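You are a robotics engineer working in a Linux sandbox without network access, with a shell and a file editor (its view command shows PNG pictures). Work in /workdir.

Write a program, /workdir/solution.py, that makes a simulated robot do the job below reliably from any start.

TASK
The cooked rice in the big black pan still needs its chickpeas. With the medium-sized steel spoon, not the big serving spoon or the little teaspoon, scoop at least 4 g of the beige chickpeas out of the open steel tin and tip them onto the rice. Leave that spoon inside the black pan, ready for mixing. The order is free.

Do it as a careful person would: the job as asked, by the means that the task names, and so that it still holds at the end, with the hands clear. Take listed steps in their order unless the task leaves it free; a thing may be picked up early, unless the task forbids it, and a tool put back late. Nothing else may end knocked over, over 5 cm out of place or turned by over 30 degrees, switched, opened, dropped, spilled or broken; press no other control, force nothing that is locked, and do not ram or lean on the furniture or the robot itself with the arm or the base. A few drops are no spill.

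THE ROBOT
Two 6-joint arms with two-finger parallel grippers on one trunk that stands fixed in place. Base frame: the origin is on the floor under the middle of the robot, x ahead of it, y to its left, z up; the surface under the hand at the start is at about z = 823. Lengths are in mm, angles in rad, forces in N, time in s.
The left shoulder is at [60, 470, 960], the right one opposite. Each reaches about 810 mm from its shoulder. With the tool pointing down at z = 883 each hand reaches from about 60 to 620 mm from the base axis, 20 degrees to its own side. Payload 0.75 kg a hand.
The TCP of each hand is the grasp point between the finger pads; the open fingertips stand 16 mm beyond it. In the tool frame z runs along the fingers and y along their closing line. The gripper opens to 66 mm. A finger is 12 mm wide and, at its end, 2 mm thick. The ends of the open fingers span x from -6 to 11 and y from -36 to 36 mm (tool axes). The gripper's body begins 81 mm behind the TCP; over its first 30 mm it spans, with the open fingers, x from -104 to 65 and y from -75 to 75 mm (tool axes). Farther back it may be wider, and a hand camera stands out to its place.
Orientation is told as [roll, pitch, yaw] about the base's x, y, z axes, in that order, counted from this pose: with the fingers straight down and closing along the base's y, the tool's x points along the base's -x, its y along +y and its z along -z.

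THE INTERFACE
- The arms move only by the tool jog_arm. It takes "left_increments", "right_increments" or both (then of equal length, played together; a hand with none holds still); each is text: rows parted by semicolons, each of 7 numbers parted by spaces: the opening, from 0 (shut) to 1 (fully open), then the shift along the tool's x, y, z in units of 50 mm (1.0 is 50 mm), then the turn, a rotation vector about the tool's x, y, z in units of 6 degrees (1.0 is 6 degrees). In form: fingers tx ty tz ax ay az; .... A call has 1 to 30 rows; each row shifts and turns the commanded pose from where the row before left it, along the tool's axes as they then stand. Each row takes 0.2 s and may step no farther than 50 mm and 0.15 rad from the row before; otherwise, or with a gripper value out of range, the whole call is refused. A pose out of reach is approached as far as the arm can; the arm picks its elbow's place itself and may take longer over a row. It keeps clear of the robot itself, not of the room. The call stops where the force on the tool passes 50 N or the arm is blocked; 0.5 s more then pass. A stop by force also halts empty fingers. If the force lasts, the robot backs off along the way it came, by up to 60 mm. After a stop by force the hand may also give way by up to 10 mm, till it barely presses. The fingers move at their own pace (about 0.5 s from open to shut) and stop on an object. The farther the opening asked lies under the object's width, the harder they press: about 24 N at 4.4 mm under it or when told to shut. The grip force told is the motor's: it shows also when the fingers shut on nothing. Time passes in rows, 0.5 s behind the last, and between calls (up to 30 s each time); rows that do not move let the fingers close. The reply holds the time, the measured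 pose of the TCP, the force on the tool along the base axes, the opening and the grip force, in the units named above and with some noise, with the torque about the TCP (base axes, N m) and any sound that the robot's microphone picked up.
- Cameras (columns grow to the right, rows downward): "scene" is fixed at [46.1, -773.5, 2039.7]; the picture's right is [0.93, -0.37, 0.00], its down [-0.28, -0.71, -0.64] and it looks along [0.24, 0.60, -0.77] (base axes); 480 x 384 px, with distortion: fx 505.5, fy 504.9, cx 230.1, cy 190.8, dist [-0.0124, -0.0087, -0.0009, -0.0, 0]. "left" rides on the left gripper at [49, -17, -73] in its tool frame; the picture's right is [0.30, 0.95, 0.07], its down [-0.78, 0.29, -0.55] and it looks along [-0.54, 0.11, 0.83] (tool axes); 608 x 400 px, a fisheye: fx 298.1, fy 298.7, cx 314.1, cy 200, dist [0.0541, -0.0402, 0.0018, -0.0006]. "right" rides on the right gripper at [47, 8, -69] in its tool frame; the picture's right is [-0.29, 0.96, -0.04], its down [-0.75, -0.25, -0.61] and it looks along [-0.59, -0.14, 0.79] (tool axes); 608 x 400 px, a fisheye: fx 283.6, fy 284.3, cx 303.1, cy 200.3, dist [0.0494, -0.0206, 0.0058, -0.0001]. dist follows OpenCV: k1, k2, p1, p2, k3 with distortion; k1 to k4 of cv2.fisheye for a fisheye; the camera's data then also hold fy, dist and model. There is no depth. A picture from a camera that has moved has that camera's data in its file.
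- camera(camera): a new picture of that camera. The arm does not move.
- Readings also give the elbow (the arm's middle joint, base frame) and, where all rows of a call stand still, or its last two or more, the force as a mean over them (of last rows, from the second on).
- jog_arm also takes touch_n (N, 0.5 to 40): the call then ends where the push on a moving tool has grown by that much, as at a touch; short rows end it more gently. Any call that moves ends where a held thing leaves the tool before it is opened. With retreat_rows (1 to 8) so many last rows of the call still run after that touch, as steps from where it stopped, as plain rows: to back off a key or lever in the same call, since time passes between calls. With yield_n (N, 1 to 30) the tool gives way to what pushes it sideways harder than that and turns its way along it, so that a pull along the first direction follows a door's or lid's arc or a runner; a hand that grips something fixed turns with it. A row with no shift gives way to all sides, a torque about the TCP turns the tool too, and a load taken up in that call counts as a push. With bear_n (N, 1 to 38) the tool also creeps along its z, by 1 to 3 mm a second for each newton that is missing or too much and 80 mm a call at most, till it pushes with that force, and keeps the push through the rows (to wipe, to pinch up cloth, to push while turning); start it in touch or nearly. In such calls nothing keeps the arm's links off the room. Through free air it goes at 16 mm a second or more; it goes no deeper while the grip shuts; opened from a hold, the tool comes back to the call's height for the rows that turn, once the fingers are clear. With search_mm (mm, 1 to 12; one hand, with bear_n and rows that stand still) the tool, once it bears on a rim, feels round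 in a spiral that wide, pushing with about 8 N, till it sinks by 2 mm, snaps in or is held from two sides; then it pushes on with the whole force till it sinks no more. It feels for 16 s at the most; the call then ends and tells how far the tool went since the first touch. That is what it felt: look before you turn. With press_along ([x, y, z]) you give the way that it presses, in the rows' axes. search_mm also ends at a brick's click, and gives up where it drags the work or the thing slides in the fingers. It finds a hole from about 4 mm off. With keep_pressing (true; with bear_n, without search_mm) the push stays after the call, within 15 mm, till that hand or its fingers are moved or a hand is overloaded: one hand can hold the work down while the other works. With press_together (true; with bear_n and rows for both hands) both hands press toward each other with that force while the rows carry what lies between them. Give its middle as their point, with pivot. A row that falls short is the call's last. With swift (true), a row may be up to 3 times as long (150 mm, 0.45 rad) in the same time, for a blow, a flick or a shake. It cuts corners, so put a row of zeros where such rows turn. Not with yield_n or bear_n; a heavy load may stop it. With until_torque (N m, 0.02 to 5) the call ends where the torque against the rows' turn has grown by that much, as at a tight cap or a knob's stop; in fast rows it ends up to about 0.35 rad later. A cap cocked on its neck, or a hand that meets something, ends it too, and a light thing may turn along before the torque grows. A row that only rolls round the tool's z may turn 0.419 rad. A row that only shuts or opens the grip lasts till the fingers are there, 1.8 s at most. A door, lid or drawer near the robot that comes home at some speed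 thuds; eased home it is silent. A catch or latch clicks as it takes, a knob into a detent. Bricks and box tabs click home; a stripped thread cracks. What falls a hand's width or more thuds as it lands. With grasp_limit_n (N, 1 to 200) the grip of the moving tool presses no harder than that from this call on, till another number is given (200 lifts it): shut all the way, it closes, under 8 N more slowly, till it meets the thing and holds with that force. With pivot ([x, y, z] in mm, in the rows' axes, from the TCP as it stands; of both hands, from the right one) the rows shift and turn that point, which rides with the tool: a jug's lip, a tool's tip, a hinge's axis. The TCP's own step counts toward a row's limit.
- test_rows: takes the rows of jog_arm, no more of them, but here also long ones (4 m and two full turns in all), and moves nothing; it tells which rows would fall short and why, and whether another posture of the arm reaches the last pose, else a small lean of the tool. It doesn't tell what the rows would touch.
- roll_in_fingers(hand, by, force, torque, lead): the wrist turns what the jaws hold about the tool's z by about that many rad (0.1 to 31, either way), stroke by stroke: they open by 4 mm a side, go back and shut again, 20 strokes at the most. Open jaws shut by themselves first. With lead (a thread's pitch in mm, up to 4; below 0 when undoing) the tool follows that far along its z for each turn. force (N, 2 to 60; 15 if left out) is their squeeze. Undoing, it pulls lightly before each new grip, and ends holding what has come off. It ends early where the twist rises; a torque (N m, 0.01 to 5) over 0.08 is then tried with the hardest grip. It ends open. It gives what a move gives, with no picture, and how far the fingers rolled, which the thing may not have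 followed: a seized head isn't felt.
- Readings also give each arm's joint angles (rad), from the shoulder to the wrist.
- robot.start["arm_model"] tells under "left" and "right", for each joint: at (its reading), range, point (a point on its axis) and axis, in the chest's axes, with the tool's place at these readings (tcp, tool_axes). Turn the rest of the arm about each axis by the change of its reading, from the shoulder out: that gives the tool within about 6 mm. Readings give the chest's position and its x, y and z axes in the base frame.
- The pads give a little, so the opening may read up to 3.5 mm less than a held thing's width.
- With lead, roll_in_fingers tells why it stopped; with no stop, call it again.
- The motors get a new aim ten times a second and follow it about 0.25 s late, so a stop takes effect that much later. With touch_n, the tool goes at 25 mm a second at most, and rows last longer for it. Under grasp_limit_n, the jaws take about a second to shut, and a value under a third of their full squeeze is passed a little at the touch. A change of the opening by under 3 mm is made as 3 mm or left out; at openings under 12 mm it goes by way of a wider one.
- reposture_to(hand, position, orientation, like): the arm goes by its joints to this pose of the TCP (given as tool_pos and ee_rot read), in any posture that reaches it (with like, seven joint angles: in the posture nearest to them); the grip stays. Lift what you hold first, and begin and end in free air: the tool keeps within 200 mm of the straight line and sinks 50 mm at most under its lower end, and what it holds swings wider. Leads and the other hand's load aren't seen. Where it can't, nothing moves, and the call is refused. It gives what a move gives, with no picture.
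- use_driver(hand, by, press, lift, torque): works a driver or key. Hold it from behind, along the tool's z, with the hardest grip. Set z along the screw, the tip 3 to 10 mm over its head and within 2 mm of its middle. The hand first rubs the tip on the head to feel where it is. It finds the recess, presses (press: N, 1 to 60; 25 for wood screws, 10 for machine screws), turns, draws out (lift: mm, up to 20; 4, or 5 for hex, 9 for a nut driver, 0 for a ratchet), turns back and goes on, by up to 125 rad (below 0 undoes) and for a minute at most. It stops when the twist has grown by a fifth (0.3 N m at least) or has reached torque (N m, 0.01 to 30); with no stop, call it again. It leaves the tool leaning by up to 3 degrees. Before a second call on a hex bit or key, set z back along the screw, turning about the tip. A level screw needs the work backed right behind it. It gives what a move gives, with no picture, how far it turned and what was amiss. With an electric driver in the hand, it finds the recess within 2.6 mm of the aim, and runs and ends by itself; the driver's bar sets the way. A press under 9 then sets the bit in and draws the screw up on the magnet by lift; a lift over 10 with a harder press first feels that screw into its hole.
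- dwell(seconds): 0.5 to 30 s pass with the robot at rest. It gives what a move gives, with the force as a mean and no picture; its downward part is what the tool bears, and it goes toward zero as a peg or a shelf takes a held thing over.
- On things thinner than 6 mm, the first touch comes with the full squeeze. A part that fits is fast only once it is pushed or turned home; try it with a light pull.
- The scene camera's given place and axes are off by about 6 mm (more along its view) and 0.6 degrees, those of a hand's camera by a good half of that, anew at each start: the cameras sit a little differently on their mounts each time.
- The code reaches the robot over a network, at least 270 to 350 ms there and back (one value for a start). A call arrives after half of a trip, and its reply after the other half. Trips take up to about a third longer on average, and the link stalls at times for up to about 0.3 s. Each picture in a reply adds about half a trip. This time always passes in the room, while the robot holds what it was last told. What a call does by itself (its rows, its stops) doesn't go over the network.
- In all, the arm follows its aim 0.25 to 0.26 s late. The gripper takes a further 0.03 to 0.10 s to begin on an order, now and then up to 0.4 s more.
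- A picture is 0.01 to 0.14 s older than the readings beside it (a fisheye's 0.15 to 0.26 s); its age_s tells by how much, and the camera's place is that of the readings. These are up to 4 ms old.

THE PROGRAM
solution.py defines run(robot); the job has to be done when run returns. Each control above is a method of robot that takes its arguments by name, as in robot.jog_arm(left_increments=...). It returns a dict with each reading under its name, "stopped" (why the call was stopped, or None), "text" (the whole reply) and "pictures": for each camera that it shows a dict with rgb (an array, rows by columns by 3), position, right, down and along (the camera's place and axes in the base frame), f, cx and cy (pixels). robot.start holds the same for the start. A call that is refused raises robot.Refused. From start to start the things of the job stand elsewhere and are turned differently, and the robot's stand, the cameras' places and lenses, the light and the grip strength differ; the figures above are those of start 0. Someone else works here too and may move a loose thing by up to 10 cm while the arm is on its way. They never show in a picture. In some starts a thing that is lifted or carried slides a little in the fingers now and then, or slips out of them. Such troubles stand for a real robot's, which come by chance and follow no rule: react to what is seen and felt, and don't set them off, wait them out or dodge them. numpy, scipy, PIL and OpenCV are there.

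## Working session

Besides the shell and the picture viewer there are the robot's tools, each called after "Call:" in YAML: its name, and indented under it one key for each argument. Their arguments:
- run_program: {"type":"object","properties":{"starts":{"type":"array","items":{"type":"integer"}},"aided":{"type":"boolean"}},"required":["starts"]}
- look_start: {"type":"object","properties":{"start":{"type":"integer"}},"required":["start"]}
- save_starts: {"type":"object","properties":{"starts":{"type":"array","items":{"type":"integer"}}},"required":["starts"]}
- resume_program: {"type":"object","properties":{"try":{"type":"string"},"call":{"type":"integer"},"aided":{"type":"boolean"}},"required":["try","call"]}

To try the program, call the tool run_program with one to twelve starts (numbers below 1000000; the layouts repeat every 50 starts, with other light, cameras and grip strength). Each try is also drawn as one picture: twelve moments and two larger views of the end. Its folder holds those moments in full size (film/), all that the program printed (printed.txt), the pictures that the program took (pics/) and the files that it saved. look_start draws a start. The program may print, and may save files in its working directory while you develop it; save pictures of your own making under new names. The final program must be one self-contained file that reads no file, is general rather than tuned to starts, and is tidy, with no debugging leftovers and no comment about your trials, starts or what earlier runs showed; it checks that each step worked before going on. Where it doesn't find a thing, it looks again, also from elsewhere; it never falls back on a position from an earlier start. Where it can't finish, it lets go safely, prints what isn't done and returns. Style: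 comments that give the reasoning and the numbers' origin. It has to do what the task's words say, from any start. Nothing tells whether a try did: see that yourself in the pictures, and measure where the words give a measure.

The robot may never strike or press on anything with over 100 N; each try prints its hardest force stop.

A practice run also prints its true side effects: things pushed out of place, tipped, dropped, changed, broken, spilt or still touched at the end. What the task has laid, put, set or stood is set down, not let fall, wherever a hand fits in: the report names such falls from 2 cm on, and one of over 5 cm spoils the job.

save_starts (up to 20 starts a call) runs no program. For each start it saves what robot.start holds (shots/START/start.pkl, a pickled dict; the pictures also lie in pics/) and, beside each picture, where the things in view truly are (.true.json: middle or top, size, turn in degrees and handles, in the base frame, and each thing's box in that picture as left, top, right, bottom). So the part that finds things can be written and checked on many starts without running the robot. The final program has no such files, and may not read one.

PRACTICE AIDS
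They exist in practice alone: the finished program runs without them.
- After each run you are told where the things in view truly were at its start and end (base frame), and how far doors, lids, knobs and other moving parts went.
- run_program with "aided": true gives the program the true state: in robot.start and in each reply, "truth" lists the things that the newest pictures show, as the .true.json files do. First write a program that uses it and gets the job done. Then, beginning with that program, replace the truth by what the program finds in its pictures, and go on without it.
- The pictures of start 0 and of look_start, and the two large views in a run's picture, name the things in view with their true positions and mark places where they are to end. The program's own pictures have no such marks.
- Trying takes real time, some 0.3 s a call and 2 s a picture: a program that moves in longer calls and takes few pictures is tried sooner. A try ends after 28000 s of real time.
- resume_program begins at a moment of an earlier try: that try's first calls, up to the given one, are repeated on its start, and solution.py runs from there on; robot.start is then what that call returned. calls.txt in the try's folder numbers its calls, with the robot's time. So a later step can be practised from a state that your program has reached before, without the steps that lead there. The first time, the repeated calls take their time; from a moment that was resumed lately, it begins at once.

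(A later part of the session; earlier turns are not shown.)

```bash
cd /workdir && cat src/e_find.py; grep -H spot runs/054_*/trace.txt | cut -c1-200
```

```text
# ----------------------------------------------------------- finding things

# Measured sizes of the things; a few percent more or less lie within all the margins used.
TIN_RADIUS, TIN_HEIGHT = 42.0, 100.0
TUMBLER_RADIUS, TUMBLER_HEIGHT = 37.0, 92.0
PAN_RADIUS, PAN_HEIGHT = 154.0, 89.0
CHICKPEA_AREA, CHICKPEA_GRAMS = 50.0, 0.45  # one chickpea is 8 mm across and weighs 0.5 g; rounded down


def mosaic(pictures, marker, points):
    """Mean of what marker(picture) shows at the points, and how many pictures see each point."""
    total = sum(p.sample(marker(p) * p.clear, points) for p in pictures)
    seen = sum(p.sample(p.clear, points) for p in pictures)
    return total / np.maximum(seen, 1e-3), seen


def tan_parts(picture):
    """The tin's lining and the chickpeas are about twice as red as blue; the counter is grey."""
    return np.clip((picture.colour() - 0.2) / 0.25, 0, 1)


def bright_parts(picture):
    """What is much brighter than the counter, which fills at least a third of a view from above."""
    return np.clip((picture.light - np.percentile(picture.light[picture.clear > 0], 35) - 0.3) / 0.4, 0, 1)


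def bright_lines(picture):
    """Bright lines under 7 px wide, such as the worn rim of the black pan."""
    return np.clip((cv2.morphologyEx(picture.light, cv2.MORPH_TOPHAT, np.ones((7, 7))) - 0.15) / 0.3, 0, 1)


def find_level(pictures, points, rises):
    """The rise of the points (mm) at which the pictures agree best on a surface's fine pattern."""
    patterns = [np.clip(cv2.GaussianBlur(p.light, (0, 0), 1) - cv2.GaussianBlur(p.light, (0, 0), 4), -0.05, 0.05)
                * p.clear for p in pictures]

    def agreement(rise):
        views = np.array([p.sample(pattern, points + rise * Z) for p, pattern in zip(pictures, patterns)])
        return (views.sum(axis=0) ** 2).sum() - (views**2).sum()

    return max(rises, key=agreement)


def find_rounds(pictures, marker, radii, middle, reach, step, least):
    """Centres of level round things within reach (x, y) of middle, the clearest first.

    Such a thing is marked between the first two radii and not between the last two; least is the
    share by which the two bands must differ.
    """
    points = grid(*np.add(reach, radii[2]), step) + middle
    plan, seen = mosaic(pictures, marker, points)
    seen = np.minimum(seen, 1)
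    out = norm(grid(radii[2], radii[2], step))

    def mean_over(inner, outer, if_unseen):
        band = ((out >= inner) & (out < outer)).astype(np.float32)
        share = cv2.filter2D(seen, -1, band / band.sum())
        return np.where(share > 0.5, cv2.filter2D(plan * seen, -1, band / band.sum()) / (share + 1e-6), if_unseen)

    contrast = (mean_over(*radii[:2], 0) - mean_over(*radii[1:], 1)) * (abs(points - middle)[..., :2] <= reach).all(-1)
    peaks = (contrast == ndimage.maximum_filter(contrast, int(1.5 * radii[1] / step))) & (contrast > least)
    return list(points[peaks][np.argsort(-contrast[peaks])])


def find_tin(pictures, top, reach):
    for found in find_rounds(pictures, tan_parts, (30, TIN_RADIUS, 54), top, reach, 1.5, 0.45):
        return found
    raise Trouble("the tin is not in view")


def find_pan(pictures, top, reach):
    for found in find_rounds(pictures, bright_lines, PAN_RADIUS + np.array([-3, 3, 18]), top, reach, 2, 0.2):
        return found
    raise Trouble("the pan is not in view")


def find_tumblers(pictures, top, reach):
    return find_rounds(pictures, bright_parts, (26, TUMBLER_RADIUS, 48), top, reach, 2, 0.42)


def weigh_chickpeas(picture, rice, spoon):
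    """Grams of chickpeas in view on the rice; those under others or still in the spoon are left out."""
    points = grid(135, 135, 1) + rice
    sight = points - picture.pose.at
    sight /= norm(sight)[..., None]
    beside_bowl = norm(np.cross(sight, spoon @ BOWL - picture.pose.at)) > 50
    out, seen = norm(points - rice), (picture.sample(picture.clear, points) > 0.5) & beside_bowl
    colour = picture.sample(np.log(cv2.GaussianBlur(picture.rgb, (0, 0), 0.8) + 8), points)
    red, green, blue = np.moveaxis(colour - np.median(colour[seen & (out < 100)], axis=0), -1, 0)
    # Against the white rice, a chickpea's red leads its blue by 0.5 and its green by 0.17 (log ratios).
    beige = (red - blue > 0.3) & (red - green > 0.1) & (red > -1.1) & seen & (out < 135)
    # Seen at a slant, a ball covers more of the plane.
    return np.sum(beige * -sight[..., 2]) / CHICKPEA_AREA * CHICKPEA_GRAMS


# The spoon's frame: the origin is under its middle as it lies on the counter, x runs to the bowl's
# tip and z up. Along x, measured in close pictures: half its width, and the height of its edges.
SPOON_X = [-94, -80, -60, -40, -20, 0, 20, 29, 35, 41, 49, 60, 72, 82, 90, 94]
SPOON_HALF = [5, 6.2, 6.2, 5.4, 4.5, 3.5, 3.1, 3.8, 7, 13, 17.5, 19.3, 17.5, 13.5, 7, 1]
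SPOON_Z = [1, 1.5, 2.5, 5, 8.5, 12.5, 16, 17, 16, 15, 14.5, 14, 13, 12.5, 12, 12]


def on_spoon(x, across=0.0):
    """Points of the spoon; across is 0 on its middle line and 1 or -1 on its edges."""
    return np.stack(np.broadcast_arrays(x, across * np.interp(x, SPOON_X, SPOON_HALF),
                                        np.interp(x, SPOON_X, SPOON_Z)), -1)


def spoon_outline():
    """Points round the spoon and the outward direction at each; its two ends count threefold."""
    x = np.r_[np.arange(-88, 90, 6), 91]
    points = np.vstack([on_spoon(x, -1), on_spoon(x[::-1], 1)])
    outward = np.cross(np.gradient(points, axis=0), Z)
    ends = on_spoon(np.repeat([-94, 94], 3), np.tile([-0.5, 0, 0.5], 2))
    return np.vstack([points, ends]), np.vstack([outward / norm(outward)[:, None], np.sign(ends * X)])


OUTLINE, OUTWARD = spoon_outline()
OPPOSITE = KDTree(OUTLINE).query(OUTLINE * [1, -1, 1])[1]  # for each point, its match on the other side
TIP, BOWL = on_spoon(94), 60 * X


def brighter(inside, outside):
    return np.tanh((inside - outside) / 0.4)


def unlike(inside, outside):
    """Steel is dark where it mirrors the pan or the hand, so darker counts as well as brighter."""
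    return abs(brighter(inside, outside))


def stripiness(here, along, *beside):
    """Near 1 where the light differs to both sides but not along; in rice it differs every way, giving 0."""
    return np.min([np.tanh(abs(here - side) / 0.2) for side in beside], axis=0) - np.tanh(abs(here - along) / 0.2)


def even_along(inside, outside):
    return stripiness(inside, np.roll(inside, 1, axis=1), outside, outside[:, OPPOSITE])


# How the spoon shows: a measure on the light just inside and outside its outline, and the fit that
# other things stay under. A handle is two thirds of the outline, so on the counter the big and the
# little spoon can fit by that much. In the air, a straight edge behind it can pass for one of its sides.
Backdrop = namedtuple("Backdrop", "edge chance")
ON_COUNTER = Backdrop(unlike, 0.71)
ON_RICE = Backdrop(even_along, 0.12)
IN_THE_AIR = Backdrop(brighter, 0.45)


def fit_spoon(pictures, backdrop, guess, doubt, pivot=BOWL):
    """The spoon's pose near a guess, how well its outline fits (1 at best) and the share in view.

    doubt tells how far off the guess may be: mm along the spoon's axes, then degrees about them at
    the pivot. Random poses are tried, and drawn ever closer round those where the light differs
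    most across the outline. Straying by three times the doubt costs 0.05.
    """
    seen = np.array([p.sample(p.clear, guess @ OUTLINE[None])[0] for p in pictures])
    share = seen.max(axis=0).mean()
    weights = seen / np.maximum(seen.sum(axis=0), 1) / max(share * len(OUTLINE), 1)
    views = [(p, np.dstack([p.light, p.clear]), weight) for p, weight in zip(pictures, weights) if weight.any()]
    room = np.abs(OUTLINE[:, 1:2]) + 9 * np.abs(OUTWARD[:, :1])  # inward, not past the middle line
    frame = guess @ shift(pivot)
    random = np.random.default_rng(0)
    draws = random.normal(size=(1500, 6))
    for gap in (5, 4, 3, 3, 2, 2, 2, 2):
        steps = draws * doubt
        axes = frame.axes @ Rotation.from_rotvec(steps[:, 3:] * DEG).as_matrix()
        points = np.vstack([OUTLINE - np.minimum(gap, room) * OUTWARD, OUTLINE + gap * OUTWARD]) - pivot
        points = (frame @ steps[:, :3])[:, None] + points @ axes.transpose(0, 2, 1)
        contrast = -0.05 * (norm(draws) / 3) ** 2
        for picture, image, weight in views:
            inside, outside = np.split(picture.sample(image, points), 2, axis=1)
            contrast += (backdrop.edge(inside[..., 0], outside[..., 0]) * inside[..., 1]) @ weight
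        best = draws[np.argsort(-contrast)[:25]]
        draws = best.mean(axis=0) + random.normal(size=(300, 25)) @ (best - best.mean(axis=0)) * 0.3
    step = best.mean(axis=0) * doubt
    return frame @ shift(step[:3]) @ turn(step[3:] * DEG) @ shift(-pivot), contrast.max(), share


def bowl_aside(picture, tin, spoon):
    """How far sideways (mm) the bowl is from where it should be: it shows grey before the tin's tan inside."""
    offsets = grid(8, 60, 1.5)
    points = spoon @ (offsets + BOWL + 10 * Z)
    sight = points - picture.pose.at
    in_mouth = norm(points + sight * (tin[2] - points[..., 2:]) / sight[..., 2:] - tin) < TIN_RADIUS - 6
    grey = in_mouth & (picture.sample(tan_parts(picture), points) < 0.5)
    filled = ndimage.gaussian_filter1d(grey.mean(axis=0), 7)  # blurred to the bowl's width: 0.8 in its middle
    note('steel', round(filled.max(), 2), offsets[0, filled.argmax(), 1])
    if filled.max() < 0.4:
        raise Trouble("the spoon's bowl does not show over the tin")
    return offsets[0, filled.argmax(), 1]


def guesses_on_counter(picture, middle, reach):
    """The likeliest few poses of a spoon that lies level round middle, by its shape in a plan view."""
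    step = 2.5
    points = grid(reach + 100, reach + 100, step) + middle + 9 * Z
    plan, seen = picture.sample(picture.light, points), picture.sample(picture.clear, points) > 0.99
    plan = np.where(seen, plan, plan.max())
    # Keep what is brighter than its surroundings and no wider than 50 mm: no glare, no big spoon's bowl.
    plan = np.minimum(cv2.morphologyEx(plan, cv2.MORPH_TOPHAT, np.ones((21, 21))), 0.8) * seen
    yaws = np.arange(0, 360, 5) * DEG
    scores = []
    for yaw in yaws:
        x, y, _ = np.moveaxis(turn(-yaw * Z) @ grid(110, 110, step), -1, 0)
        beyond = np.maximum(np.abs(y) - np.interp(x, SPOON_X, SPOON_HALF), np.abs(x) - 94)
        weight = np.where(x > 35, 0.4, 1)  # or else the bowl would outweigh the handle
        body, rim = (beyond < 0.5) * weight, (beyond > 3) & (beyond < 12)
        scores.append(cv2.filter2D(plan, -1, (body / body.sum() - rim / rim.sum()).astype(np.float32)))
    scores = np.array(scores) * (norm(points - middle) < reach)
    peaks = np.argwhere((scores == ndimage.maximum_filter(scores, (7, 13, 13), mode="wrap")) & (scores > 0.12))
    peaks = sorted(peaks, key=lambda peak: -scores[tuple(peak)])[:5]
    return [shift(points[i, j] - 9 * Z) @ turn(yaws[k] * Z) for k, i, j in peaks]


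def guesses_in_pan(picture, rice):
    """The likeliest few level poses with the bowl on the rice: the handle is a long, straight, even strip."""
    step, yaws = 2, np.arange(0, 360, 2) * DEG
    points = grid(290, 135, step)
    scores, poses = [], []
    for yaw in yaws:
        frame = shift(rice) @ turn(yaw * Z)
        plan, seen = (picture.sample(image, frame @ (points + 9 * Z)) for image in (picture.light, picture.clear))
        strip = stripiness(plan, np.roll(plan, 3, 0), np.roll(plan, 5, 1), np.roll(plan, -5, 1)) * seen
        # The mean over a handle 124 mm long is noted at its bowl, 92 mm ahead of its middle.
        score = np.roll(cv2.blur(strip, (2, 124 // step)), 92 // step, 0) * (norm(points) < 120)
        scores.append(score.max())
        poses.append(frame @ shift(points.reshape(-1, 3)[score.argmax()] - BOWL))
    peaks = scores * (scores == ndimage.maximum_filter1d(scores, 11, mode="wrap"))
    return [poses[k] for k in np.argsort(-peaks)[:4]]


def best_of(fits, backdrop):
    pose, contrast, share = max(fits, key=lambda fit: fit[1] * fit[2], default=(None, 0, 0))
    note('spot', pose and (pose.at, Rotation.from_matrix(pose.axes).as_euler('ZYX', True)), round(contrast, 2), share, sorted(round(float(f[1] * f[2]), 2) for f in fits if norm(f[0].at - pose.at) > 15 or f[0].x @ pose.x < 0.9)[-2:])
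    return pose if contrast * share > backdrop.chance else None


def find_spoon_on_counter(pictures, middle):
    """The pose of the medium spoon round middle, or None. It may rest rolled to one side."""
    return best_of([fit_spoon(pictures, ON_COUNTER, guess, (6, 4, 0, 8, 2, 3)) for picture in pictures
                    for guess in guesses_on_counter(picture, middle, 300)], ON_COUNTER)


def propped(level, picture, pan):
    """The pose of a spoon that shows where this level one does, but has its handle up on the pan's rim."""
    sight = level @ np.linspace(BOWL, -250 * X, 150) - picture.pose.at
    line = picture.pose.at + sight * (pan - picture.pose.at)[2] / sight[:, 2:]
    along = level @ BOWL - line[np.argmax(norm(line - pan) > PAN_RADIUS)]
    pitch = np.arcsin(-along[2] / norm(along))
    return shift(level @ BOWL) @ turn(azimuth_of(along) * Z) @ turn(pitch * Y) @ shift(-BOWL)


def find_spoon_in_pan(pictures, pan, rice):
    """The pose of a spoon with its bowl on the rice, or None. The rice holds it at any roll."""
    return best_of([fit_spoon(pictures, ON_RICE, guess, (10, 4, 4, 20, 5, 3), BOWL + 10 * Z) for picture in pictures
                    for level in guesses_in_pan(picture, rice)
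                    for guess in (level, propped(level, picture, pan))], ON_RICE)


runs/054_start603/trace.txt:spot (array([ 372.9, -387.5,  825.3]), array([10. ,  0.3, -4.7])) 0.91 1.0 [0.57, 0.61]
runs/054_start603/trace.txt:spot (array([ 542.6, -464.5,  825.8]), array([-92.6,   0.8,  14.2])) 0.6 1.0 [0.58, 0.58]
runs/054_start603/trace.txt:spot (array([346.1, -49. , 824.9]), array([-75.4,  -0.1,   3.6])) 0.61 1.0 [0.56, 0.59]
runs/054_start603/trace.txt:spot (array([427.8,  55.7, 882.9]), array([-126.2,   19.1,   30.9])) 0.26 1.0 [0.12, 0.15]
runs/054_start603/trace.txt:spot (array([ 607. , -474.4,  826. ]), array([-98.4,   1. ,  14.2])) 0.61 1.0 [0.58, 0.6]
runs/054_start603/trace.txt:spot (array([348. , -52.7, 825.2]), array([-80.6,   0.2,   1.4])) 0.61 1.0 [0.57, 0.58]
runs/054_start603/trace.txt:spot (array([430.4,  55.1, 878. ]), array([-129. ,   15.4,   28. ])) 0.25 1.0 [0.07, 0.11]
runs/054_start603/trace.txt:spot (array([ 609.1, -475. ,  825.6]), array([-96.6,   0.6,   2.2])) 0.62 1.0 [0.57, 0.6]
runs/054_start603/trace.txt:spot (array([353.2,  78.7, 825.5]), array([68.2,  0.5, -5.5])) 0.66 1.0 [0.58, 0.6]
runs/054_start603/trace.txt:spot (array([429.3,  57.8, 881.7]), array([-128.2,   16.4,   30.6])) 0.23 1.0 [0.09, 0.1]
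runs/054_start603/trace.txt:spot (array([ 539.8, -529. ,  825.2]), array([90.1, -0.7, -3.7])) 0.59 1.0 [0.58, 0.59]
runs/054_start603/trace.txt:spot (array([347.2,  -6.6, 826.9]), array([101.3,   0.8,  -3.1])) 0.68 1.0 [0.6, 0.62]
runs/054_start603/trace.txt:spot (array([431. ,  56.7, 877.2]), array([-133.9,    9.3,   27.4])) 0.17 1.0 [0.1, 0.1]
runs/054_start603/trace.txt:spot (array([ 611. , -429.9,  825.2]), array([ 89.6,  -0.7, -14.9])) 0.59 1.0 [0.56, 0.57]
runs/054_start603/trace.txt:spot (array([485.1, 186.7, 825.7]), array([-3.4, -0.3, -1.6])) 0.6 0.98553824 [0.56, 0.56]
runs/054_start603/trace.txt:spot (array([427.4,  51.6, 880. ]), array([-128.9,   11.1,   43.6])) 0.16 0.94119084 [0.11, 0.15]
runs/054_start603/trace.txt:spot (array([ 611.6, -475.7,  825.3]), array([-95.4,   0.2,   8.1])) 0.63 1.0 [0.59, 0.6]
runs/054_start603/trace.txt:spot (array([345.4,  13.9, 824.7]), array([92.7, -0.3, -8.9])) 0.66 1.0 [0.57, 0.58]
runs/054_start603/trace.txt:spot (array([428.6,  58.4, 873.7]), array([-133.8,   10.1,   11.3])) 0.15 1.0 [0.08, 0.08]
runs/054_start603/trace.txt:spot (array([ 606.3, -474.5,  826.8]), array([-98.6,   0.8,  12.2])) 0.62 1.0 [0.57, 0.58]
runs/054_start603/trace.txt:spot (array([414.1, 173.5, 826.1]), array([-162.7,    0.1,    5.8])) 0.62 0.9558824 [0.58, 0.59]
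runs/054_start603/trace.txt:spot (array([429.3,  58.1, 875.4]), array([-133.3,   10.1,   16.4])) 0.15 1.0 [0.08, 0.11]
runs/054_start604/trace.txt:spot (array([ 327.1, -165.1,  813. ]), array([164.7,   1. ,  -2. ])) 0.86 1.0 [0.57, 0.57]
runs/054_start604/trace.txt:spot (array([ 413.2, -114.9,  813.7]), array([174.5,   1.6,  -9.1])) 0.84 1.0 [0.56, 0.56]
runs/054_start604/trace.txt:spot (array([ 584.3, -246.2,  811.8]), array([-97. ,  -0.2,  11.9])) 0.56 1.0 [0.53, 0.55]
runs/054_start604/trace.txt:spot (array([449.2, 242.2, 813.6]), array([-170.5,    1.5,   -0.7])) 0.57 1.0 [0.53, 0.56]
runs/054_start604/trace.txt:spot (array([355.9, 228.6, 883.6]), array([40.4, 33.8, -7.4])) 0.26 0.7794118 [0.08, 0.12]
runs/054_start604/trace.txt:spot (array([427.3, 351.7, 850.9]), array([34. ,  1.7, -1.1])) 0.42 1.0 [0.24, 0.25]
runs/054_start605/trace.txt:spot (array([ 518.3, -180.6,  811.8]), array([-147.4,    0.8,    2. ])) 0.85 1.0 [0.56, 0.57]
runs/054_start605/trace.txt:spot (array([ 660.9, -299.1,  812.5]), array([-75.8,   1.4,  18.9])) 0.6 1.0 [0.57, 0.58]
runs/054_start605/trace.txt:spot (array([592.7, 109.3, 809.2]), array([166.4,  -1.8,  -0.8])) 0.63 1.0 [0.54, 0.57]
runs/054_start605/trace.txt:spot (array([480.2, 198.7, 880.1]), array([-11.4,  22.1,  19.2])) 0.16 1.0 [0.05, 0.06]
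runs/054_start605/trace.txt:spot (array([ 662.4, -302.2,  811.6]), array([-76.4,   0.6,  18.8])) 0.57 1.0 [0.57, 0.57]
runs/054_start605/trace.txt:spot (array([576.8, 399.8, 811.1]), array([36. ,  0.1, -1.7])) 0.55 1.0 [0.55, 0.55]
runs/054_start605/trace.txt:spot (array([477.5, 201.1, 881.6]), array([-11.6,  23.9,  21.1])) 0.21 1.0 [0.05, 0.06]
runs/054_start605/trace.txt:spot (array([571.1, 247.1, 850.6]), array([63.5,  0.7,  5.6])) 0.42 1.0 [0.17, 0.17]
runs/054_start606/trace.txt:spot (array([ 399.3, -219.8,  830.2]), array([116.5,   1.2,  -4.2])) 0.83 1.0 [0.55, 0.57]
runs/054_start606/trace.txt:spot (array([ 387.4, -235.5,  828.9]), array([-81. ,  -0.1,   8.1])) 0.84 1.0 [0.57, 0.58]
runs/054_start606/trace.txt:spot (array([ 581.9, -334.5,  828.4]), array([-98.1,   0.4,  12.7])) 0.59 1.0 [0.57, 0.57]
runs/054_start606/trace.txt:spot (array([354.3, 228.4, 826.3]), array([102.6,  -1.6,   0.9])) 0.65 1.0 [0.5, 0.62]
runs/054_start606/trace.txt:spot (array([364.5, 113.7, 911.2]), array([ 56.7,  47.7, -12.7])) 0.28 0.7941176 [0.14, 0.16]
runs/054_start606/trace.txt:spot (array([445.3, 254.8, 871.2]), array([53.5,  2.4,  3.9])) 0.37 1.0 [0.19, 0.2]
runs/054_start607/trace.txt:spot (array([ 286.9, -264.1,  818.5]), array([-73.9,  -0.5,   0.6])) 0.91 1.0 [0.66, 0.66]
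runs/054_start607/trace.txt:spot (array([ 556.9, -413.6,  818.9]), array([-98.7,  -0.1,   6.6])) 0.63 1.0 [0.59, 0.59]
runs/054_start607/trace.txt:spot (array([582.6,  35.6, 817.5]), array([-152.7,   -1.5,    0.4])) 0.51 1.0 [0.47, 0.48]
runs/054_start607/trace.txt:spot (array([420.3, 232.1, 853.2]), array([51.3, -1. , -1.7])) 0.21 1.0 [0.14, 0.14]
runs/054_start608/trace.txt:spot (array([ 320.6, -328.4,  819.7]), array([112.9,   0.7,  -2.2])) 0.91 1.0 [0.55, 0.56]
runs/054_start608/trace.txt:spot (array([ 547.7, -431.9,  818.7]), array([ 92.3,   0.7, -14.3])) 0.55 1.0 [0.52, 0.55]
runs/054_start608/trace.txt:spot (array([313.6,  51.2, 818.1]), array([-93. ,   0.1,   4.4])) 0.62 1.0 [0.52, 0.59]
runs/054_start608/trace.txt:spot (array([363.8,   4. , 848.8]), array([133.3, -10.3,   2.7])) 0.12 1.0 [0.08, 0.08]
runs/054_start608/trace.txt:spot (array([ 548.5, -432.7,  818.3]), array([ 91.9,   0.3, -15.3])) 0.55 1.0 [0.53, 0.54]
runs/054_start608/trace.txt:spot (array([308.4,  62.8, 817.3]), array([-92.1,  -0.6,   3. ])) 0.65 1.0 [0.57, 0.58]
runs/054_start608/trace.txt:spot (array([363.6,   2.7, 849.5]), array([134.7,  -9.4,   8.4])) 0.13 1.0 [0.08, 0.08]
runs/054_start608/trace.txt:spot (array([ 547. , -478.4,  818.1]), array([-95.4,   0.1,  11.9])) 0.6 1.0 [0.52, 0.52]
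runs/054_start608/trace.txt:spot (array([503.2, 229.5, 817.2]), array([-7.3, -0.8,  2.9])) 0.55 1.0 [0.55, 0.55]
runs/054_start608/trace.txt:spot (array([363.7,   4.7, 851.6]), array([134.2,  -9.1,   3.6])) 0.13 1.0 [0.08, 0.11]
runs/054_start608/trace.txt:spot (array([ 548.1, -432.3,  818.7]), array([ 91.8,   0.6, -17.5])) 0.56 1.0 [0.53, 0.55]
runs/054_start608/trace.txt:spot (array([464.1, -35.3, 818.3]), array([167.4,   0.3,   5.4])) 0.52 1.0 [0.42, 0.46]
runs/054_start608/trace.txt:spot (array([361.3,  -1.6, 847.8]), array([135.7, -11.1,   7.9])) 0.1 1.0 [0.08, 0.09]
runs/054_start608/trace.txt:spot (array([ 546.9, -465.9,  818.5]), array([-96.5,  -0.5,  10.6])) 0.54 1.0 [0.51, 0.52]
runs/054_start608/trace.txt:spot (array([319.2, -30.5, 816.7]), array([119.1,  -2.2,  -0.3])) 0.65 1.0 [0.52, 0.55]
runs/054_start608/trace.txt:spot (array([358.1,  -2.3, 842.6]), array([133.6, -15.1,  12. ])) 0.14 1.0 [0.09, 0.11]
runs/054_start608/trace.txt:spot (array([ 549. , -478.3,  818.4]), array([-93.4,   0.3,  18.9])) 0.58 1.0 [0.51, 0.54]
runs/054_start608/trace.txt:spot (array([329.5, 117.6, 817.8]), array([78.1, -0.2, -5. ])) 0.65 1.0 [0.52, 0.62]
runs/054_start608/trace.txt:spot (array([354.2,  -0.4, 842.9]), array([132.3, -16.4,  15.2])) 0.15 1.0 [0.09, 0.11]
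runs/054_start608/trace.txt:spot (array([ 548.8, -477.3,  818.3]), array([-93.2,   0.3,  18.3])) 0.56 1.0 [0.54, 0.55]
runs/054_start608/trace.txt:spot (array([318.9, 105.6, 817.3]), array([-82.6,  -0.7,  -0.5])) 0.61 1.0 [0.47, 0.59]
runs/054_start608/trace.txt:spot (array([355.3,   0.6, 846.1]), array([133.3, -13.7,  14.6])) 0.12 1.0 [0.08, 0.09]
runs/054_start609/trace.txt:spot (array([ 393.8, -311.3,  817.1]), array([-141. ,    0.1,    2.3])) 0.85 1.0 [0.58, 0.58]
runs/054_start609/trace.txt:spot (array([ 625.2, -397.4,  817.9]), array([ 96.8,   1.8, -15.5])) 0.58 1.0 [0.54, 0.55]
runs/054_start609/trace.txt:spot (array([446.9,  10.6, 816.7]), array([-1.6,  0.6,  2.6])) 0.52 1.0 [0.47, 0.51]
runs/054_start609/trace.txt:spot (array([453.4,  92.9, 878.3]), array([39.3, 17.9,  2.6])) 0.3 1.0 [0.05, 0.08]
runs/054_start609/trace.txt:spot (array([494.3, 151.6, 861.5]), array([59.1, -0.1,  5.2])) 0.26 1.0 [0.16, 0.18]
runs/054_start610/trace.txt:spot (array([ 330.3, -269.9,  812.4]), array([16.5,  0.4, -7.4])) 0.88 1.0 [0.57, 0.57]
runs/054_start610/trace.txt:spot (array([ 589.6, -375.8,  812.6]), array([-91.7,   0.6,   8.9])) 0.61 1.0 [0.55, 0.55]
runs/054_start610/trace.txt:spot (array([579.1,  67.5, 811.8]), array([-140.1,   -0.1,    4.2])) 0.59 1.0 [0.58, 0.59]
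runs/054_start610/trace.txt:spot (array([350.5, 115.1, 880.2]), array([ 63.1,  22.1, -12.8])) 0.36 1.0 [0.27, 0.34]
runs/054_start610/trace.txt:spot (array([413.7, 199.7, 854.8]), array([65.2,  1.7,  5.1])) 0.33 1.0 [0.13, 0.14]
runs/054_start611/trace.txt:spot (array([ 436.3, -251. ,  812.8]), array([-30.9,  -0.2,   2.2])) 0.92 1.0 [0.61, 0.61]
runs/054_start611/trace.txt:spot (array([ 694.2, -419.5,  813.6]), array([-91.2,   0.6,   4.6])) 0.62 1.0 [0.6, 0.6]
runs/054_start611/trace.txt:spot (array([411.8, 267.7, 811.6]), array([-177.2,   -1.3,   -8. ])) 0.59 1.0 [0.5, 0.53]
runs/054_start611/trace.txt:spot (array([306.4,  42.6, 888.8]), array([ 4.3, 41.4, -6.8])) 0.41 1.0 [0.17, 0.25]
runs/054_start611/trace.txt:spot (array([428. , 133.2, 855.3]), array([10. ,  0.1, 16.3])) 0.27 1.0 [0.2, 0.2]
runs/054_start613/trace.txt:spot (array([ 385.2, -187.9,  814.7]), array([-90. ,  -0.2,   1.5])) 0.88 1.0 [0.56, 0.56]
runs/054_start613/trace.txt:spot (array([ 557.4, -371.6,  816.2]), array([-91.5,   0.2,   9.5])) 0.62 1.0 [0.55, 0.57]
runs/054_start613/trace.txt:spot (array([354.4, 175.1, 816.4]), array([-71.4,   0.4,  -0.3])) 0.59 1.0 [0.5, 0.51]
runs/054_start613/trace.txt:spot (array([352.2, 109.6, 903.1]), array([ 25.2,  47.1, -24.3])) 0.17 0.8711225 [0.08, 0.1]
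runs/054_start613/trace.txt:spot (array([466.8, 215.6, 853.4]), array([28.2,  1.4, 15.7])) 0.29 1.0 [0.15, 0.18]
```

```bash
cd /workdir && cat src/a_head.py src/b_arm.py src/c_picture.py; cat dev/drop.py
```

```text
"""Scoop chickpeas from the tin onto the rice and leave the spoon in the pan.

The tin is narrow and deep, so the spoon has to be held like a pen, by the flat faces of its
handle. Off the counter it can only be taken by its edges. Hence the steps:
1. Both hands look round. The pictures tell the errors of the joint readings and where things are.
2. The right hand picks the spoon up, lets the left hand hold it, and takes it anew by its faces.
3. It scoops and tips spoonfuls onto the rice till enough chickpeas are seen there.
4. The left hand, which is nearer to the pan, takes the spoon over and lays it on the rice.
Lengths are in mm and angles in rad.
"""
import itertools
from collections import namedtuple

import cv2
import numpy as np
from scipy import ndimage, optimize
from scipy.spatial import KDTree
from scipy.spatial.transform import Rotation

DEG = np.pi / 180
X, Y, Z = np.eye(3)


class Trouble(Exception):
    """A step did not work out; the text says what was seen or felt."""


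# ---------------------------------------------------------------- geometry

class Pose:
    """A place with its axes (the columns). pose @ b carries a pose or points b out of its frame."""

    def __init__(self, at=(0, 0, 0), axes=np.eye(3)):
        self.at, self.axes = np.array(at, float), axes
        self.x, self.y, self.z = axes.T

    def __matmul__(self, other):
        if isinstance(other, Pose):
            return Pose(self @ other.at, self.axes @ other.axes)
        return self.at + other @ self.axes.T

    @property
    def inverse(self):
        return Pose(-self.at @ self.axes, self.axes.T)

    def turn_to(self, other):
        """Rotation vector, in this pose's axes, that leads to the other's axes."""
        return Rotation.from_matrix(self.axes.T @ other.axes).as_rotvec()

    def toward(self, other, share):
        return Pose(self.at + (other.at - self.at) * share, self.axes) @ turn(self.turn_to(other) * share)


def shift(vector):
    return Pose(vector)


def turn(vector):
    return Pose(axes=Rotation.from_rotvec(vector).as_matrix())


def pointing(along, closing):
    """A hand with its fingers pointing along one direction and closing along another."""
    return Pose(axes=np.array([np.cross(closing, along), closing, along]).T)


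def heading(azimuth):
    return np.stack([np.cos(azimuth), np.sin(azimuth), 0 * azimuth], -1)


def azimuth_of(v):
    return np.arctan2(v[1], v[0])


def norm(v):
    return np.linalg.norm(v, axis=-1)


def grid(half_x, half_y, step):
    """A 2-D array of points round the origin in the plane z = 0; x grows along the first index."""
    x, y = np.meshgrid(*(step * np.arange(-(h // step), h // step + 1) for h in (half_x, half_y)), indexing="ij")
    return np.stack([x, y, 0.0 * x], -1)


DOWN = pointing(-Z, Y)  # the hand at roll = pitch = yaw = 0


# -------------------------------------------------------------------- arms

# Link lengths, the upper arm's built-in bend and the joint ranges, from robot.start["arm_model"].
UPPER_ARM, FOREARM, HAND, BEND = 305.9, 300.0, 199.8, 0.1959
JOINT_RANGE = np.array([[-3.05, 3.05], [-1.81, 1.22], [0.04, 3.10], [-3.05, 3.05], [-1.83, 2.19], [-3.05, 3.05]])
WRIST_TO_TOOL = pointing(X, Y)
# By how much each joint sags from its command, and trails it from friction: a constant part (rad)
# and a part for each mm of lever that the arm's weight has on it. Both are fitted to the readings.
SAG = np.array([[0, 3.4, 5.6, 0, 0, 0], [0, 0.0305, 0, 0.052, 0.030, 0]]) / 1000
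FRICTION = np.array([[3.5, 9.5, 8, 4, 4, 4.5], [0, 0.0144, 0, 0, 0.014, 0]]) / 1000
FULL_OPENING = 66.0
# Corners of the shut finger on the +y side, in tool axes: a wedge that ends 16 mm beyond the TCP.
FINGER = np.array([[-3, 0, 16], [9, 0, 16], [9, 3, 16], [-30, 6, -55], [30, 6, -55], [-30, 28, -55], [30, 28, -55]])
FINGERTIP = np.array([3.0, 0, 16])
# The hand as boxes in tool axes, each by two opposite corners.
HAND_BOXES = [((-8, -20, -10), (10, 20, 10)), ((-20, -32, -33), (20, 32, -32)),  # half-open fingers
              ((-28, -42, -68), (28, 42, -55)), ((-25, -76, -98), (20, 76, -68)),  # their roots and their rail
              ((35, -35, -100), (68, 35, -58)), ((-115, -30, -138), (-30, 30, -90)),  # camera and motor
              ((-32, -32, -235), (32, 32, -98))]  # wrist
HAND_POINTS = np.array([point for low, high in HAND_BOXES for point in itertools.product(
    *(np.linspace(a, b, int((b - a) / 22) + 2) for a, b in zip(low, high)))])
PALM_POINTS = HAND_POINTS[HAND_POINTS[:, 2] < -50]  # without the fingers, which are meant to come close


class Arm:
    """One arm, steered in joint space.

    Each joint reads off by a constant angle, and the arm's foot and camera sit a little off their
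    given places; calibrate() finds all that. Each joint also sags, and sticks until its command is
    some way ahead of it, so it is commanded ahead by that much for the way it is turning.
    """

    def __init__(self, rig, side):
        self.rig, self.side = rig, side
        self.shoulder = np.array([60.0, 470.0 if side == "left" else -470.0, 960.0])
        self.set_errors(np.zeros(17))
        self.width = self.opening
        self.hold = None  # the tool's pose in the spoon's frame, while this hand has the spoon
        self.aim = None  # the joint angles of the robot's commanded pose, while that is known
        self.way = np.zeros(6)  # how each joint turned last: 1 up, -1 down

    def set_errors(self, errors):
        """Six joint offsets, the camera's shift and turn (tool axes), the foot's shift and two tilts."""
        self.offset, self.mount = errors[:6], errors[6:12]
        self.stand = shift(self.shoulder + errors[12:15]) @ turn([*errors[15:], 0]) @ shift(-self.shoulder)

    @property
    def opening(self):
        return self.rig.reading[self.side + "_opening"]

    @property
    def read_joints(self):
        """The six moving joints; the third reading is a dummy, and the left arm counts mirrored."""
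        q = np.delete(self.rig.reading[self.side + "_joint angles"], 2)
        return q * [-1, 1, 1, -1, 1, -1] if self.side == "left" else q

    @property
    def joints(self):
        return self.read_joints + self.offset

    @property
    def pose(self):
        return self.forward(self.joints)

    @property
    def spoon(self):
        """Where the spoon that this hand holds is."""
        return self.pose @ self.hold.inverse

    @property
    def other(self):
        return self.rig.left if self is self.rig.right else self.rig.right

    def forward(self, q):
        return self.stand @ self.nominal(q)

    def nominal(self, q):
        """The tool's pose at these joint angles as the robot itself reckons it."""
        upper, fore = q[1] + BEND, q[1] + q[2]
        wrist = (heading(q[0]) * (UPPER_ARM * np.sin(upper) + FOREARM * np.sin(fore))
                 + Z * (UPPER_ARM * np.cos(upper) + FOREARM * np.cos(fore)))
        axes = Rotation.from_euler("ZY", [q[0], fore - np.pi / 2]) * Rotation.from_euler("XYX", q[3:])
        return Pose(self.shoulder + wrist, axes.as_matrix()) @ WRIST_TO_TOOL @ shift(HAND * Z)

    def solve(self, pose):
        """Joint angles for a pose (elbow up, wrist bent as at the start), or None if out of reach."""
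        pose = self.stand.inverse @ pose
        wrist = pose.at - HAND * pose.z - self.shoulder
        d = norm(wrist)
        if not 100 < d < UPPER_ARM + FOREARM - 4:
            return None
        upper = np.arccos(wrist[2] / d) - np.arccos((UPPER_ARM**2 + d**2 - FOREARM**2) / (2 * UPPER_ARM * d))
        fore = upper + np.pi - np.arccos((UPPER_ARM**2 + FOREARM**2 - d**2) / (2 * UPPER_ARM * FOREARM))
        forearm = Rotation.from_euler("ZY", [azimuth_of(wrist), fore - np.pi / 2]).as_matrix()
        m = forearm.T @ pose.axes @ WRIST_TO_TOOL.axes.T
        q = np.array([azimuth_of(wrist), upper - BEND, fore - upper + BEND, np.arctan2(m[1, 0], -m[2, 0]),
                      np.arccos(np.clip(m[0, 0], -1, 1)), np.arctan2(m[0, 1], m[0, 2])])
        return q if self.allows(q) else None

    def allows(self, q):
        """0.05 rad is left for commanding ahead; a straighter elbow or wrist would jerk or whirl round."""
        read = q - self.offset
        inside = np.all(read > JOINT_RANGE[:, 0] + 0.05) and np.all(read < JOINT_RANGE[:, 1] - 0.05)
        return inside and q[2] > BEND + 0.23 and min(q[4], read[4]) > 0.2

    def at_ease(self, *poses):
        """Whether the poses can be reached with some centimetres and degrees to spare."""
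        return all(q is not None and q[2] > 0.7 and q[4] > 0.35 and np.all(abs(q) < JOINT_RANGE[:, 1] - 0.15)
                   for q in map(self.solve, poses))

    def plan(self, poses, start=None):
        """Joint path along straight lines through the poses, or None if a part is out of reach."""
        if start is None:
            path = [self.solve(poses[0])]
        else:
            path, poses = [start], [self.forward(start), *poses]
        for a, b in zip(poses, poses[1:]):
            n = int(max(norm(b.at - a.at) / 15, norm(a.turn_to(b)) / 0.06)) + 1
            path += [self.solve(a.toward(b, (i + 1) / n)) for i in range(n)]
        if any(q is None for q in path) or np.abs(np.diff(path, axis=0)).max(initial=0) > 0.6:
            return None

    def _sag_and_friction(self, q):
        levers = -optimize.approx_fprime(q, lambda q: UPPER_ARM * np.cos(q[1] + BEND) + self.nominal(q).at[2], 1e-5)
        return SAG[0] + SAG[1] * levers, FRICTION[0] + FRICTION[1] * abs(levers)

    def _anchor(self):
        """Rows count from the commanded pose, which no reading tells; so set it, to where the arm is."""
        self.aim, self.way = self.read_joints, np.zeros(6)
        aim = self.aim - self._sag_and_friction(self.joints)[0]
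        pose = self.nominal(aim)
        try:
            self.rig.reading = self.rig.robot.reposture_to(
                hand=self.side, position=pose.at.tolist(), like=list(self.rig.reading[self.side + "_joint angles"]),
                orientation=Rotation.from_matrix((pose @ DOWN.inverse).axes).as_euler("xyz").tolist())
            self.aim = aim
        except self.rig.robot.Refused:
            pass  # the readings are within about a centimetre of the command

    def _send(self, aims):
        """Command these joint angles in turn, by jog_arm rows within its 50 mm and 0.15 rad."""
        poses, rows = [self.nominal(q) for q in (self.aim, *aims)], []
        for a, b in zip(poses, poses[1:]):
            step, spin = b.at - a.at, a.turn_to(b)
            n = int(max(norm(step) / 49, norm(spin) / 0.148)) + 1
            rows += [(min(self.width / FULL_OPENING, 1), *(step @ a.toward(b, i / n).axes / n / 50),
                      *(spin / n / (6 * DEG))) for i in range(n)]
        self.aim = aims[-1]
        for i in range(0, len(rows), 30):
            text = ";".join(" ".join(f"{value:.6f}" for value in row) for row in rows[i:i + 30])
            reply = self.rig.reading = self.rig.robot.jog_arm(**{self.side + "_increments": text})
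            if reply["stopped"] or "out of reach" in reply["text"]:
                self.rig.left.aim = self.rig.right.aim = None
                if "left the tool" in str(reply["stopped"]):
                    self.hold = None
                raise Trouble(f"the {self.side} arm stopped: {reply['stopped'] or 'out of reach'}")

    def _play(self, path):
        """One row for each joint vector of the path, commanded ahead of sag and friction."""
        if self.aim is None:
            self._anchor()
        reached, aims = self.joints, []
        for q in path:
            # A joint is not reversed for less than 3 mrad (1.5 mm at the tool).
            going = ((q - reached) * self.way > 0) | (abs(q - reached) > 0.003)
            self.way, reached = np.where(going, np.sign(q - reached), self.way), np.where(going, q, reached)
            sag, friction = self._sag_and_friction(q)
            aims.append(reached - self.offset - sag + self.way * friction)
        self._send(aims)

    def follow(self, path, speed=150.0, spin=0.6):
        """Run a joint path at about speed (mm/s) and spin (rad/s), easing in and out of each call."""
        poses = [self.forward(q) for q in path]
        rows = np.cumsum([0] + [max(norm(b.at - a.at) / speed, norm(a.turn_to(b)) / spin) / 0.2 + 1e-6
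                                for a, b in zip(poses, poses[1:])])
        calls = int(rows[-1] / 25) + 1
        n = int(rows[-1] / calls) + 4
        pace = np.minimum(np.minimum(np.arange(n), np.arange(n)[::-1]) + 0.5, 3)
        for call in range(calls):
            at = (call + np.cumsum(pace) / pace.sum()) * rows[-1] / calls
            self._play(np.array([np.interp(at, rows, column) for column in path.T]).T)

    def move(self, *poses, within=np.inf, **pace):
        """Go straight through the poses; correct the last up to four times till it is within so many mm."""
        path = self.plan(poses, self.joints)
        if path is None:
            raise Trouble(f"a move of the {self.side} arm is out of reach")
        self.follow(path, **pace)
        for _ in range(4):
            if norm(self.pose.at - poses[-1].at) <= within:
                break
            # A joint that reverses has to cross its friction first; nine tenths keeps it from overshooting.
            short = path[-1] - self.joints
            way = np.where(abs(short) > 0.0025, np.sign(short), self.way)
            step = short * (short * way > 0) + 0.9 * (way - self.way) * self._sag_and_friction(path[-1])[1]
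            self.way = way
            self._send([self.aim + step] * 2)

    def body(self, q, points=None):
        """Points on the forearm and the hand; by default also on the spoon, if the hand has it."""
        if points is None:
            points = HAND_POINTS if self.hold is None else np.vstack([HAND_POINTS, self.hold.inverse @ OUTLINE])
        pose = self.forward(q)
        elbow = self.shoulder + UPPER_ARM * (heading(q[0]) * np.sin(q[1] + BEND) + Z * np.cos(q[1] + BEND))
        forearm = np.linspace(elbow, pose @ (-HAND * Z), 12)[:, None] + 35 * np.array([X, -X, Y, -Y, Z, -Z])
        return np.vstack([pose @ points, *forearm])

    def swing(self, pose):
        """Go to a pose by turning all joints evenly, which never winds up the wrist.

        Where that would pass within 30 mm of something, ever wider random detours are tried.
        """
        goal = self.solve(pose)
        if goal is None:
            raise Trouble(f"a pose of the {self.side} arm is out of reach")
        other = KDTree(self.other.body(self.other.joints))
        count = int(np.abs(goal - self.joints).max() / 0.06) + 8
        random = np.random.default_rng(0)

        def room(q):
            body = self.body(q)
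            return min(30, self.rig.clearance(body), other.query(body, distance_upper_bound=30)[0].min())

        needed = min(room(self.joints), room(goal)) - 3
        for size in np.linspace(0, 0.4, 200):
            detour = size * (random.normal(size=6) * [0.7, 0.7, 0.5, 1.5, 1, 2] - [0, 0.4, 0.4, 0, 0, 0])  # mostly up
            path = np.linspace(self.joints, goal, count) + np.outer(np.sin(np.linspace(0, np.pi, count)), detour)
            if all((size == 0 or self.allows(q)) and room(q) >= needed for q in path[1:]):
                return self.follow(path, *((200, 0.68) if self.hold is None else (110, 0.45)))
        raise Trouble(f"the {self.side} arm has no free way")

    def park(self):
        """Wait in front of the arm's own shoulder, out of the other arm's way."""
        self.swing(shift([230, self.shoulder[1], 1120]) @ DOWN)

    def grip(self, width):
        """Open to a width in mm, or shut with 0; gives the opening that results."""
        if self.aim is None:
            self._anchor()
        self.width = width
        self._send([self.aim])
        return self.opening

    def look(self):
        return Picture(self.rig.robot.camera(camera=self.side)["pictures"][self.side], self)


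class Rig:
    """The robot with its newest readings, and what it has to keep clear of."""

    def __init__(self, robot):
        self.robot = robot
        self.reading = robot.start
        self.left, self.right = Arm(self, "left"), Arm(self, "right")
        self.obstacles = {}  # upright tubes by name: the middle of the top, the inner and the outer radius

    def clearance(self, points):
        """About how far the nearest of the points is from the nearest obstacle; below 0 if inside."""
        least = np.inf
        for top, inner, outer in self.obstacles.values():
            out = norm((points - top)[:, :2])
            least = min(least, np.max([inner - out, out - outer, points[:, 2] - top[2]], axis=0).min())
        return least


# ----------------------------------------------------------------- pictures

class Picture:
    """A hand camera's picture with the fisheye model of that camera."""

    def __init__(self, data, arm):
        self.rgb = np.asarray(data["rgb"], np.float32)
        self.gray = self.rgb.mean(axis=2)
        self.light = np.log(self.gray + 8)  # contrasts in it do not depend on the exposure
        self.focal = np.array([data["f"], data["fy"]])
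        self.centre = np.array([data["cx"], data["cy"]])
        self.dist = np.array(data["dist"], float)
        self.arm, self.read_joints = arm, arm.read_joints
        u, _, vt = np.linalg.svd(np.array([data["right"], data["down"], data["along"]], float).T)
        self.on_tool = arm.nominal(self.read_joints).inverse @ Pose(data["position"], u @ vt)
        self.place()
        self.clear = self._clear_part(arm.opening)

    def place(self):
        """Work out where the camera truly was, with what is known of the arm's errors by now."""
        arm = self.arm
        self.tool = arm.forward(self.read_joints + arm.offset)
        self.pose = (self.tool @ shift(self.on_tool.at + arm.mount[:3]) @ turn(arm.mount[3:])
                     @ Pose(axes=self.on_tool.axes))
        return self.pose

    def _stretch(self, angle):
        # The lens polynomial holds as far as the picture's corners, 1.3 rad off the axis.
        return np.polyval([*self.dist[3::-1], 1], np.minimum(angle, 1.3) ** 2)

    def project(self, points):
        local = self.pose.inverse @ points
        off_axis = norm(local[..., :2]) + 1e-9
        angle = np.arctan2(off_axis, local[..., 2])
        return local[..., :2] * (angle * self._stretch(angle) / off_axis)[..., None] * self.focal + self.centre

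    def rays(self, pixels):
        """Unit directions, in the camera's axes, in which the pixels look."""
        flat = (pixels - self.centre) / self.focal
        angle = radius = norm(flat) + 1e-9
        for _ in range(8):
            angle = radius / self._stretch(angle)
        return np.column_stack([flat * (np.sin(angle) / radius)[:, None], np.cos(angle)])

    def sample(self, image, points):
        """The image's values where a 2-D array of points in the room shows in it; 0 outside it."""
        pixels = self.project(points).astype(np.float32)
        return cv2.remap(image, pixels[..., 0], pixels[..., 1], cv2.INTER_LINEAR)

    def _clear_part(self, opening):
        """1 where the picture shows the room, 0 on the fingers and outside the lens's round image."""
        rows, columns = np.indices(self.gray.shape)
        clear = (norm((np.dstack([columns, rows]) - self.centre) / self.focal) < 1.05).astype(np.uint8)
        for side in (1, -1):
            corners = (FINGER + Y * opening / 2) * [1, side, 1]
            edges = np.vstack([np.linspace(a, b, 8) for a, b in itertools.combinations(corners, 2)])
            cv2.fillConvexPoly(clear, cv2.convexHull(self.project(self.tool @ edges).astype(np.int32)), 0)
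        return cv2.erode(clear, np.ones((15, 15))).astype(np.float32)

    def colour(self):
        """How much redder than blue each pixel is (log ratio), the camera's colour cast taken out."""
        rgb = np.log(cv2.GaussianBlur(self.rgb, (0, 0), 0.8) + 8)
        warmth = rgb[..., 0] - rgb[..., 2]
        return warmth - np.median(warmth[self.clear > 0])

# ---- dev: lets the spoon go at a moment chosen by the layout
_MOMENTS = {3: 'carry', 4: 'tip', 5: 'roll', 6: 'back', 7: 'meet', 8: 'carry', 9: 'tip', 10: 'roll', 11: 'back', 12: 'meet', 13: 'back', 14: 'roll'}
_PANS = {3: (460, 44), 4: (421, 354), 5: (585, 238), 6: (448, 252), 7: (442, 190), 8: (443, 102), 9: (489, 148), 10: (421, 196), 11: (423, 134), 12: (435, 176), 13: (471, 210), 14: (513, 142)}
_dropped = []
def _moment(self):
    if _dropped: return None
    c = self.rig.robot.truth['black cooking pan']['centre']
    return _MOMENTS[min(_PANS, key=lambda k: norm(np.subtract(_PANS[k], c[:2])))]
def _drop(self):
    _dropped.append(_moment(self)); self.right.hold = None; self.right.grip(9); self.right.grip(9); self.right.grip(0)
    raise Trouble('injected drop at ' + _dropped[0])
_scoop, _pour, _take = Job.scoop, Job.pour, Job.take_over
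def _scoop2(self):
    m = _moment(self)
    if m not in ('dig', 'hover'): return _scoop(self)
    frame = self.hover_over_tin()
    if m == 'dig':
        self.right.move(*self.spoon_way(frame, ENTER), speed=60); self.right.move(*self.spoon_way(frame, DIG[:5]), speed=28, spin=0.2)
    _drop(self)
def _pour2(self):
    m = _moment(self); right = self.right
    if m not in ('carry', 'tip', 'roll', 'back'): return _pour(self)
    way = self.pouring_way(); over = way[0]
    right.move(raised(right.pose, over.at[2] - right.pose.at[2]), over, speed=80, spin=0.3)
    if m == 'tip': right.move(*way[:3], speed=60, spin=0.4)
    if m in ('roll', 'back'):
        right.move(*way[:4], speed=60, spin=0.4); right.move(*way[4:5 if m == 'roll' else 7], speed=120, spin=0.9)
    _drop(self)
def _take2(self, taker, hold, look_first=False):
    if hold is EDGE_HOLD and _moment(self) == 'meet': _drop(self)
    _take(self, taker, hold, look_first)
Job.scoop, Job.pour, Job.take_over = _scoop2, _pour2, _take2
```

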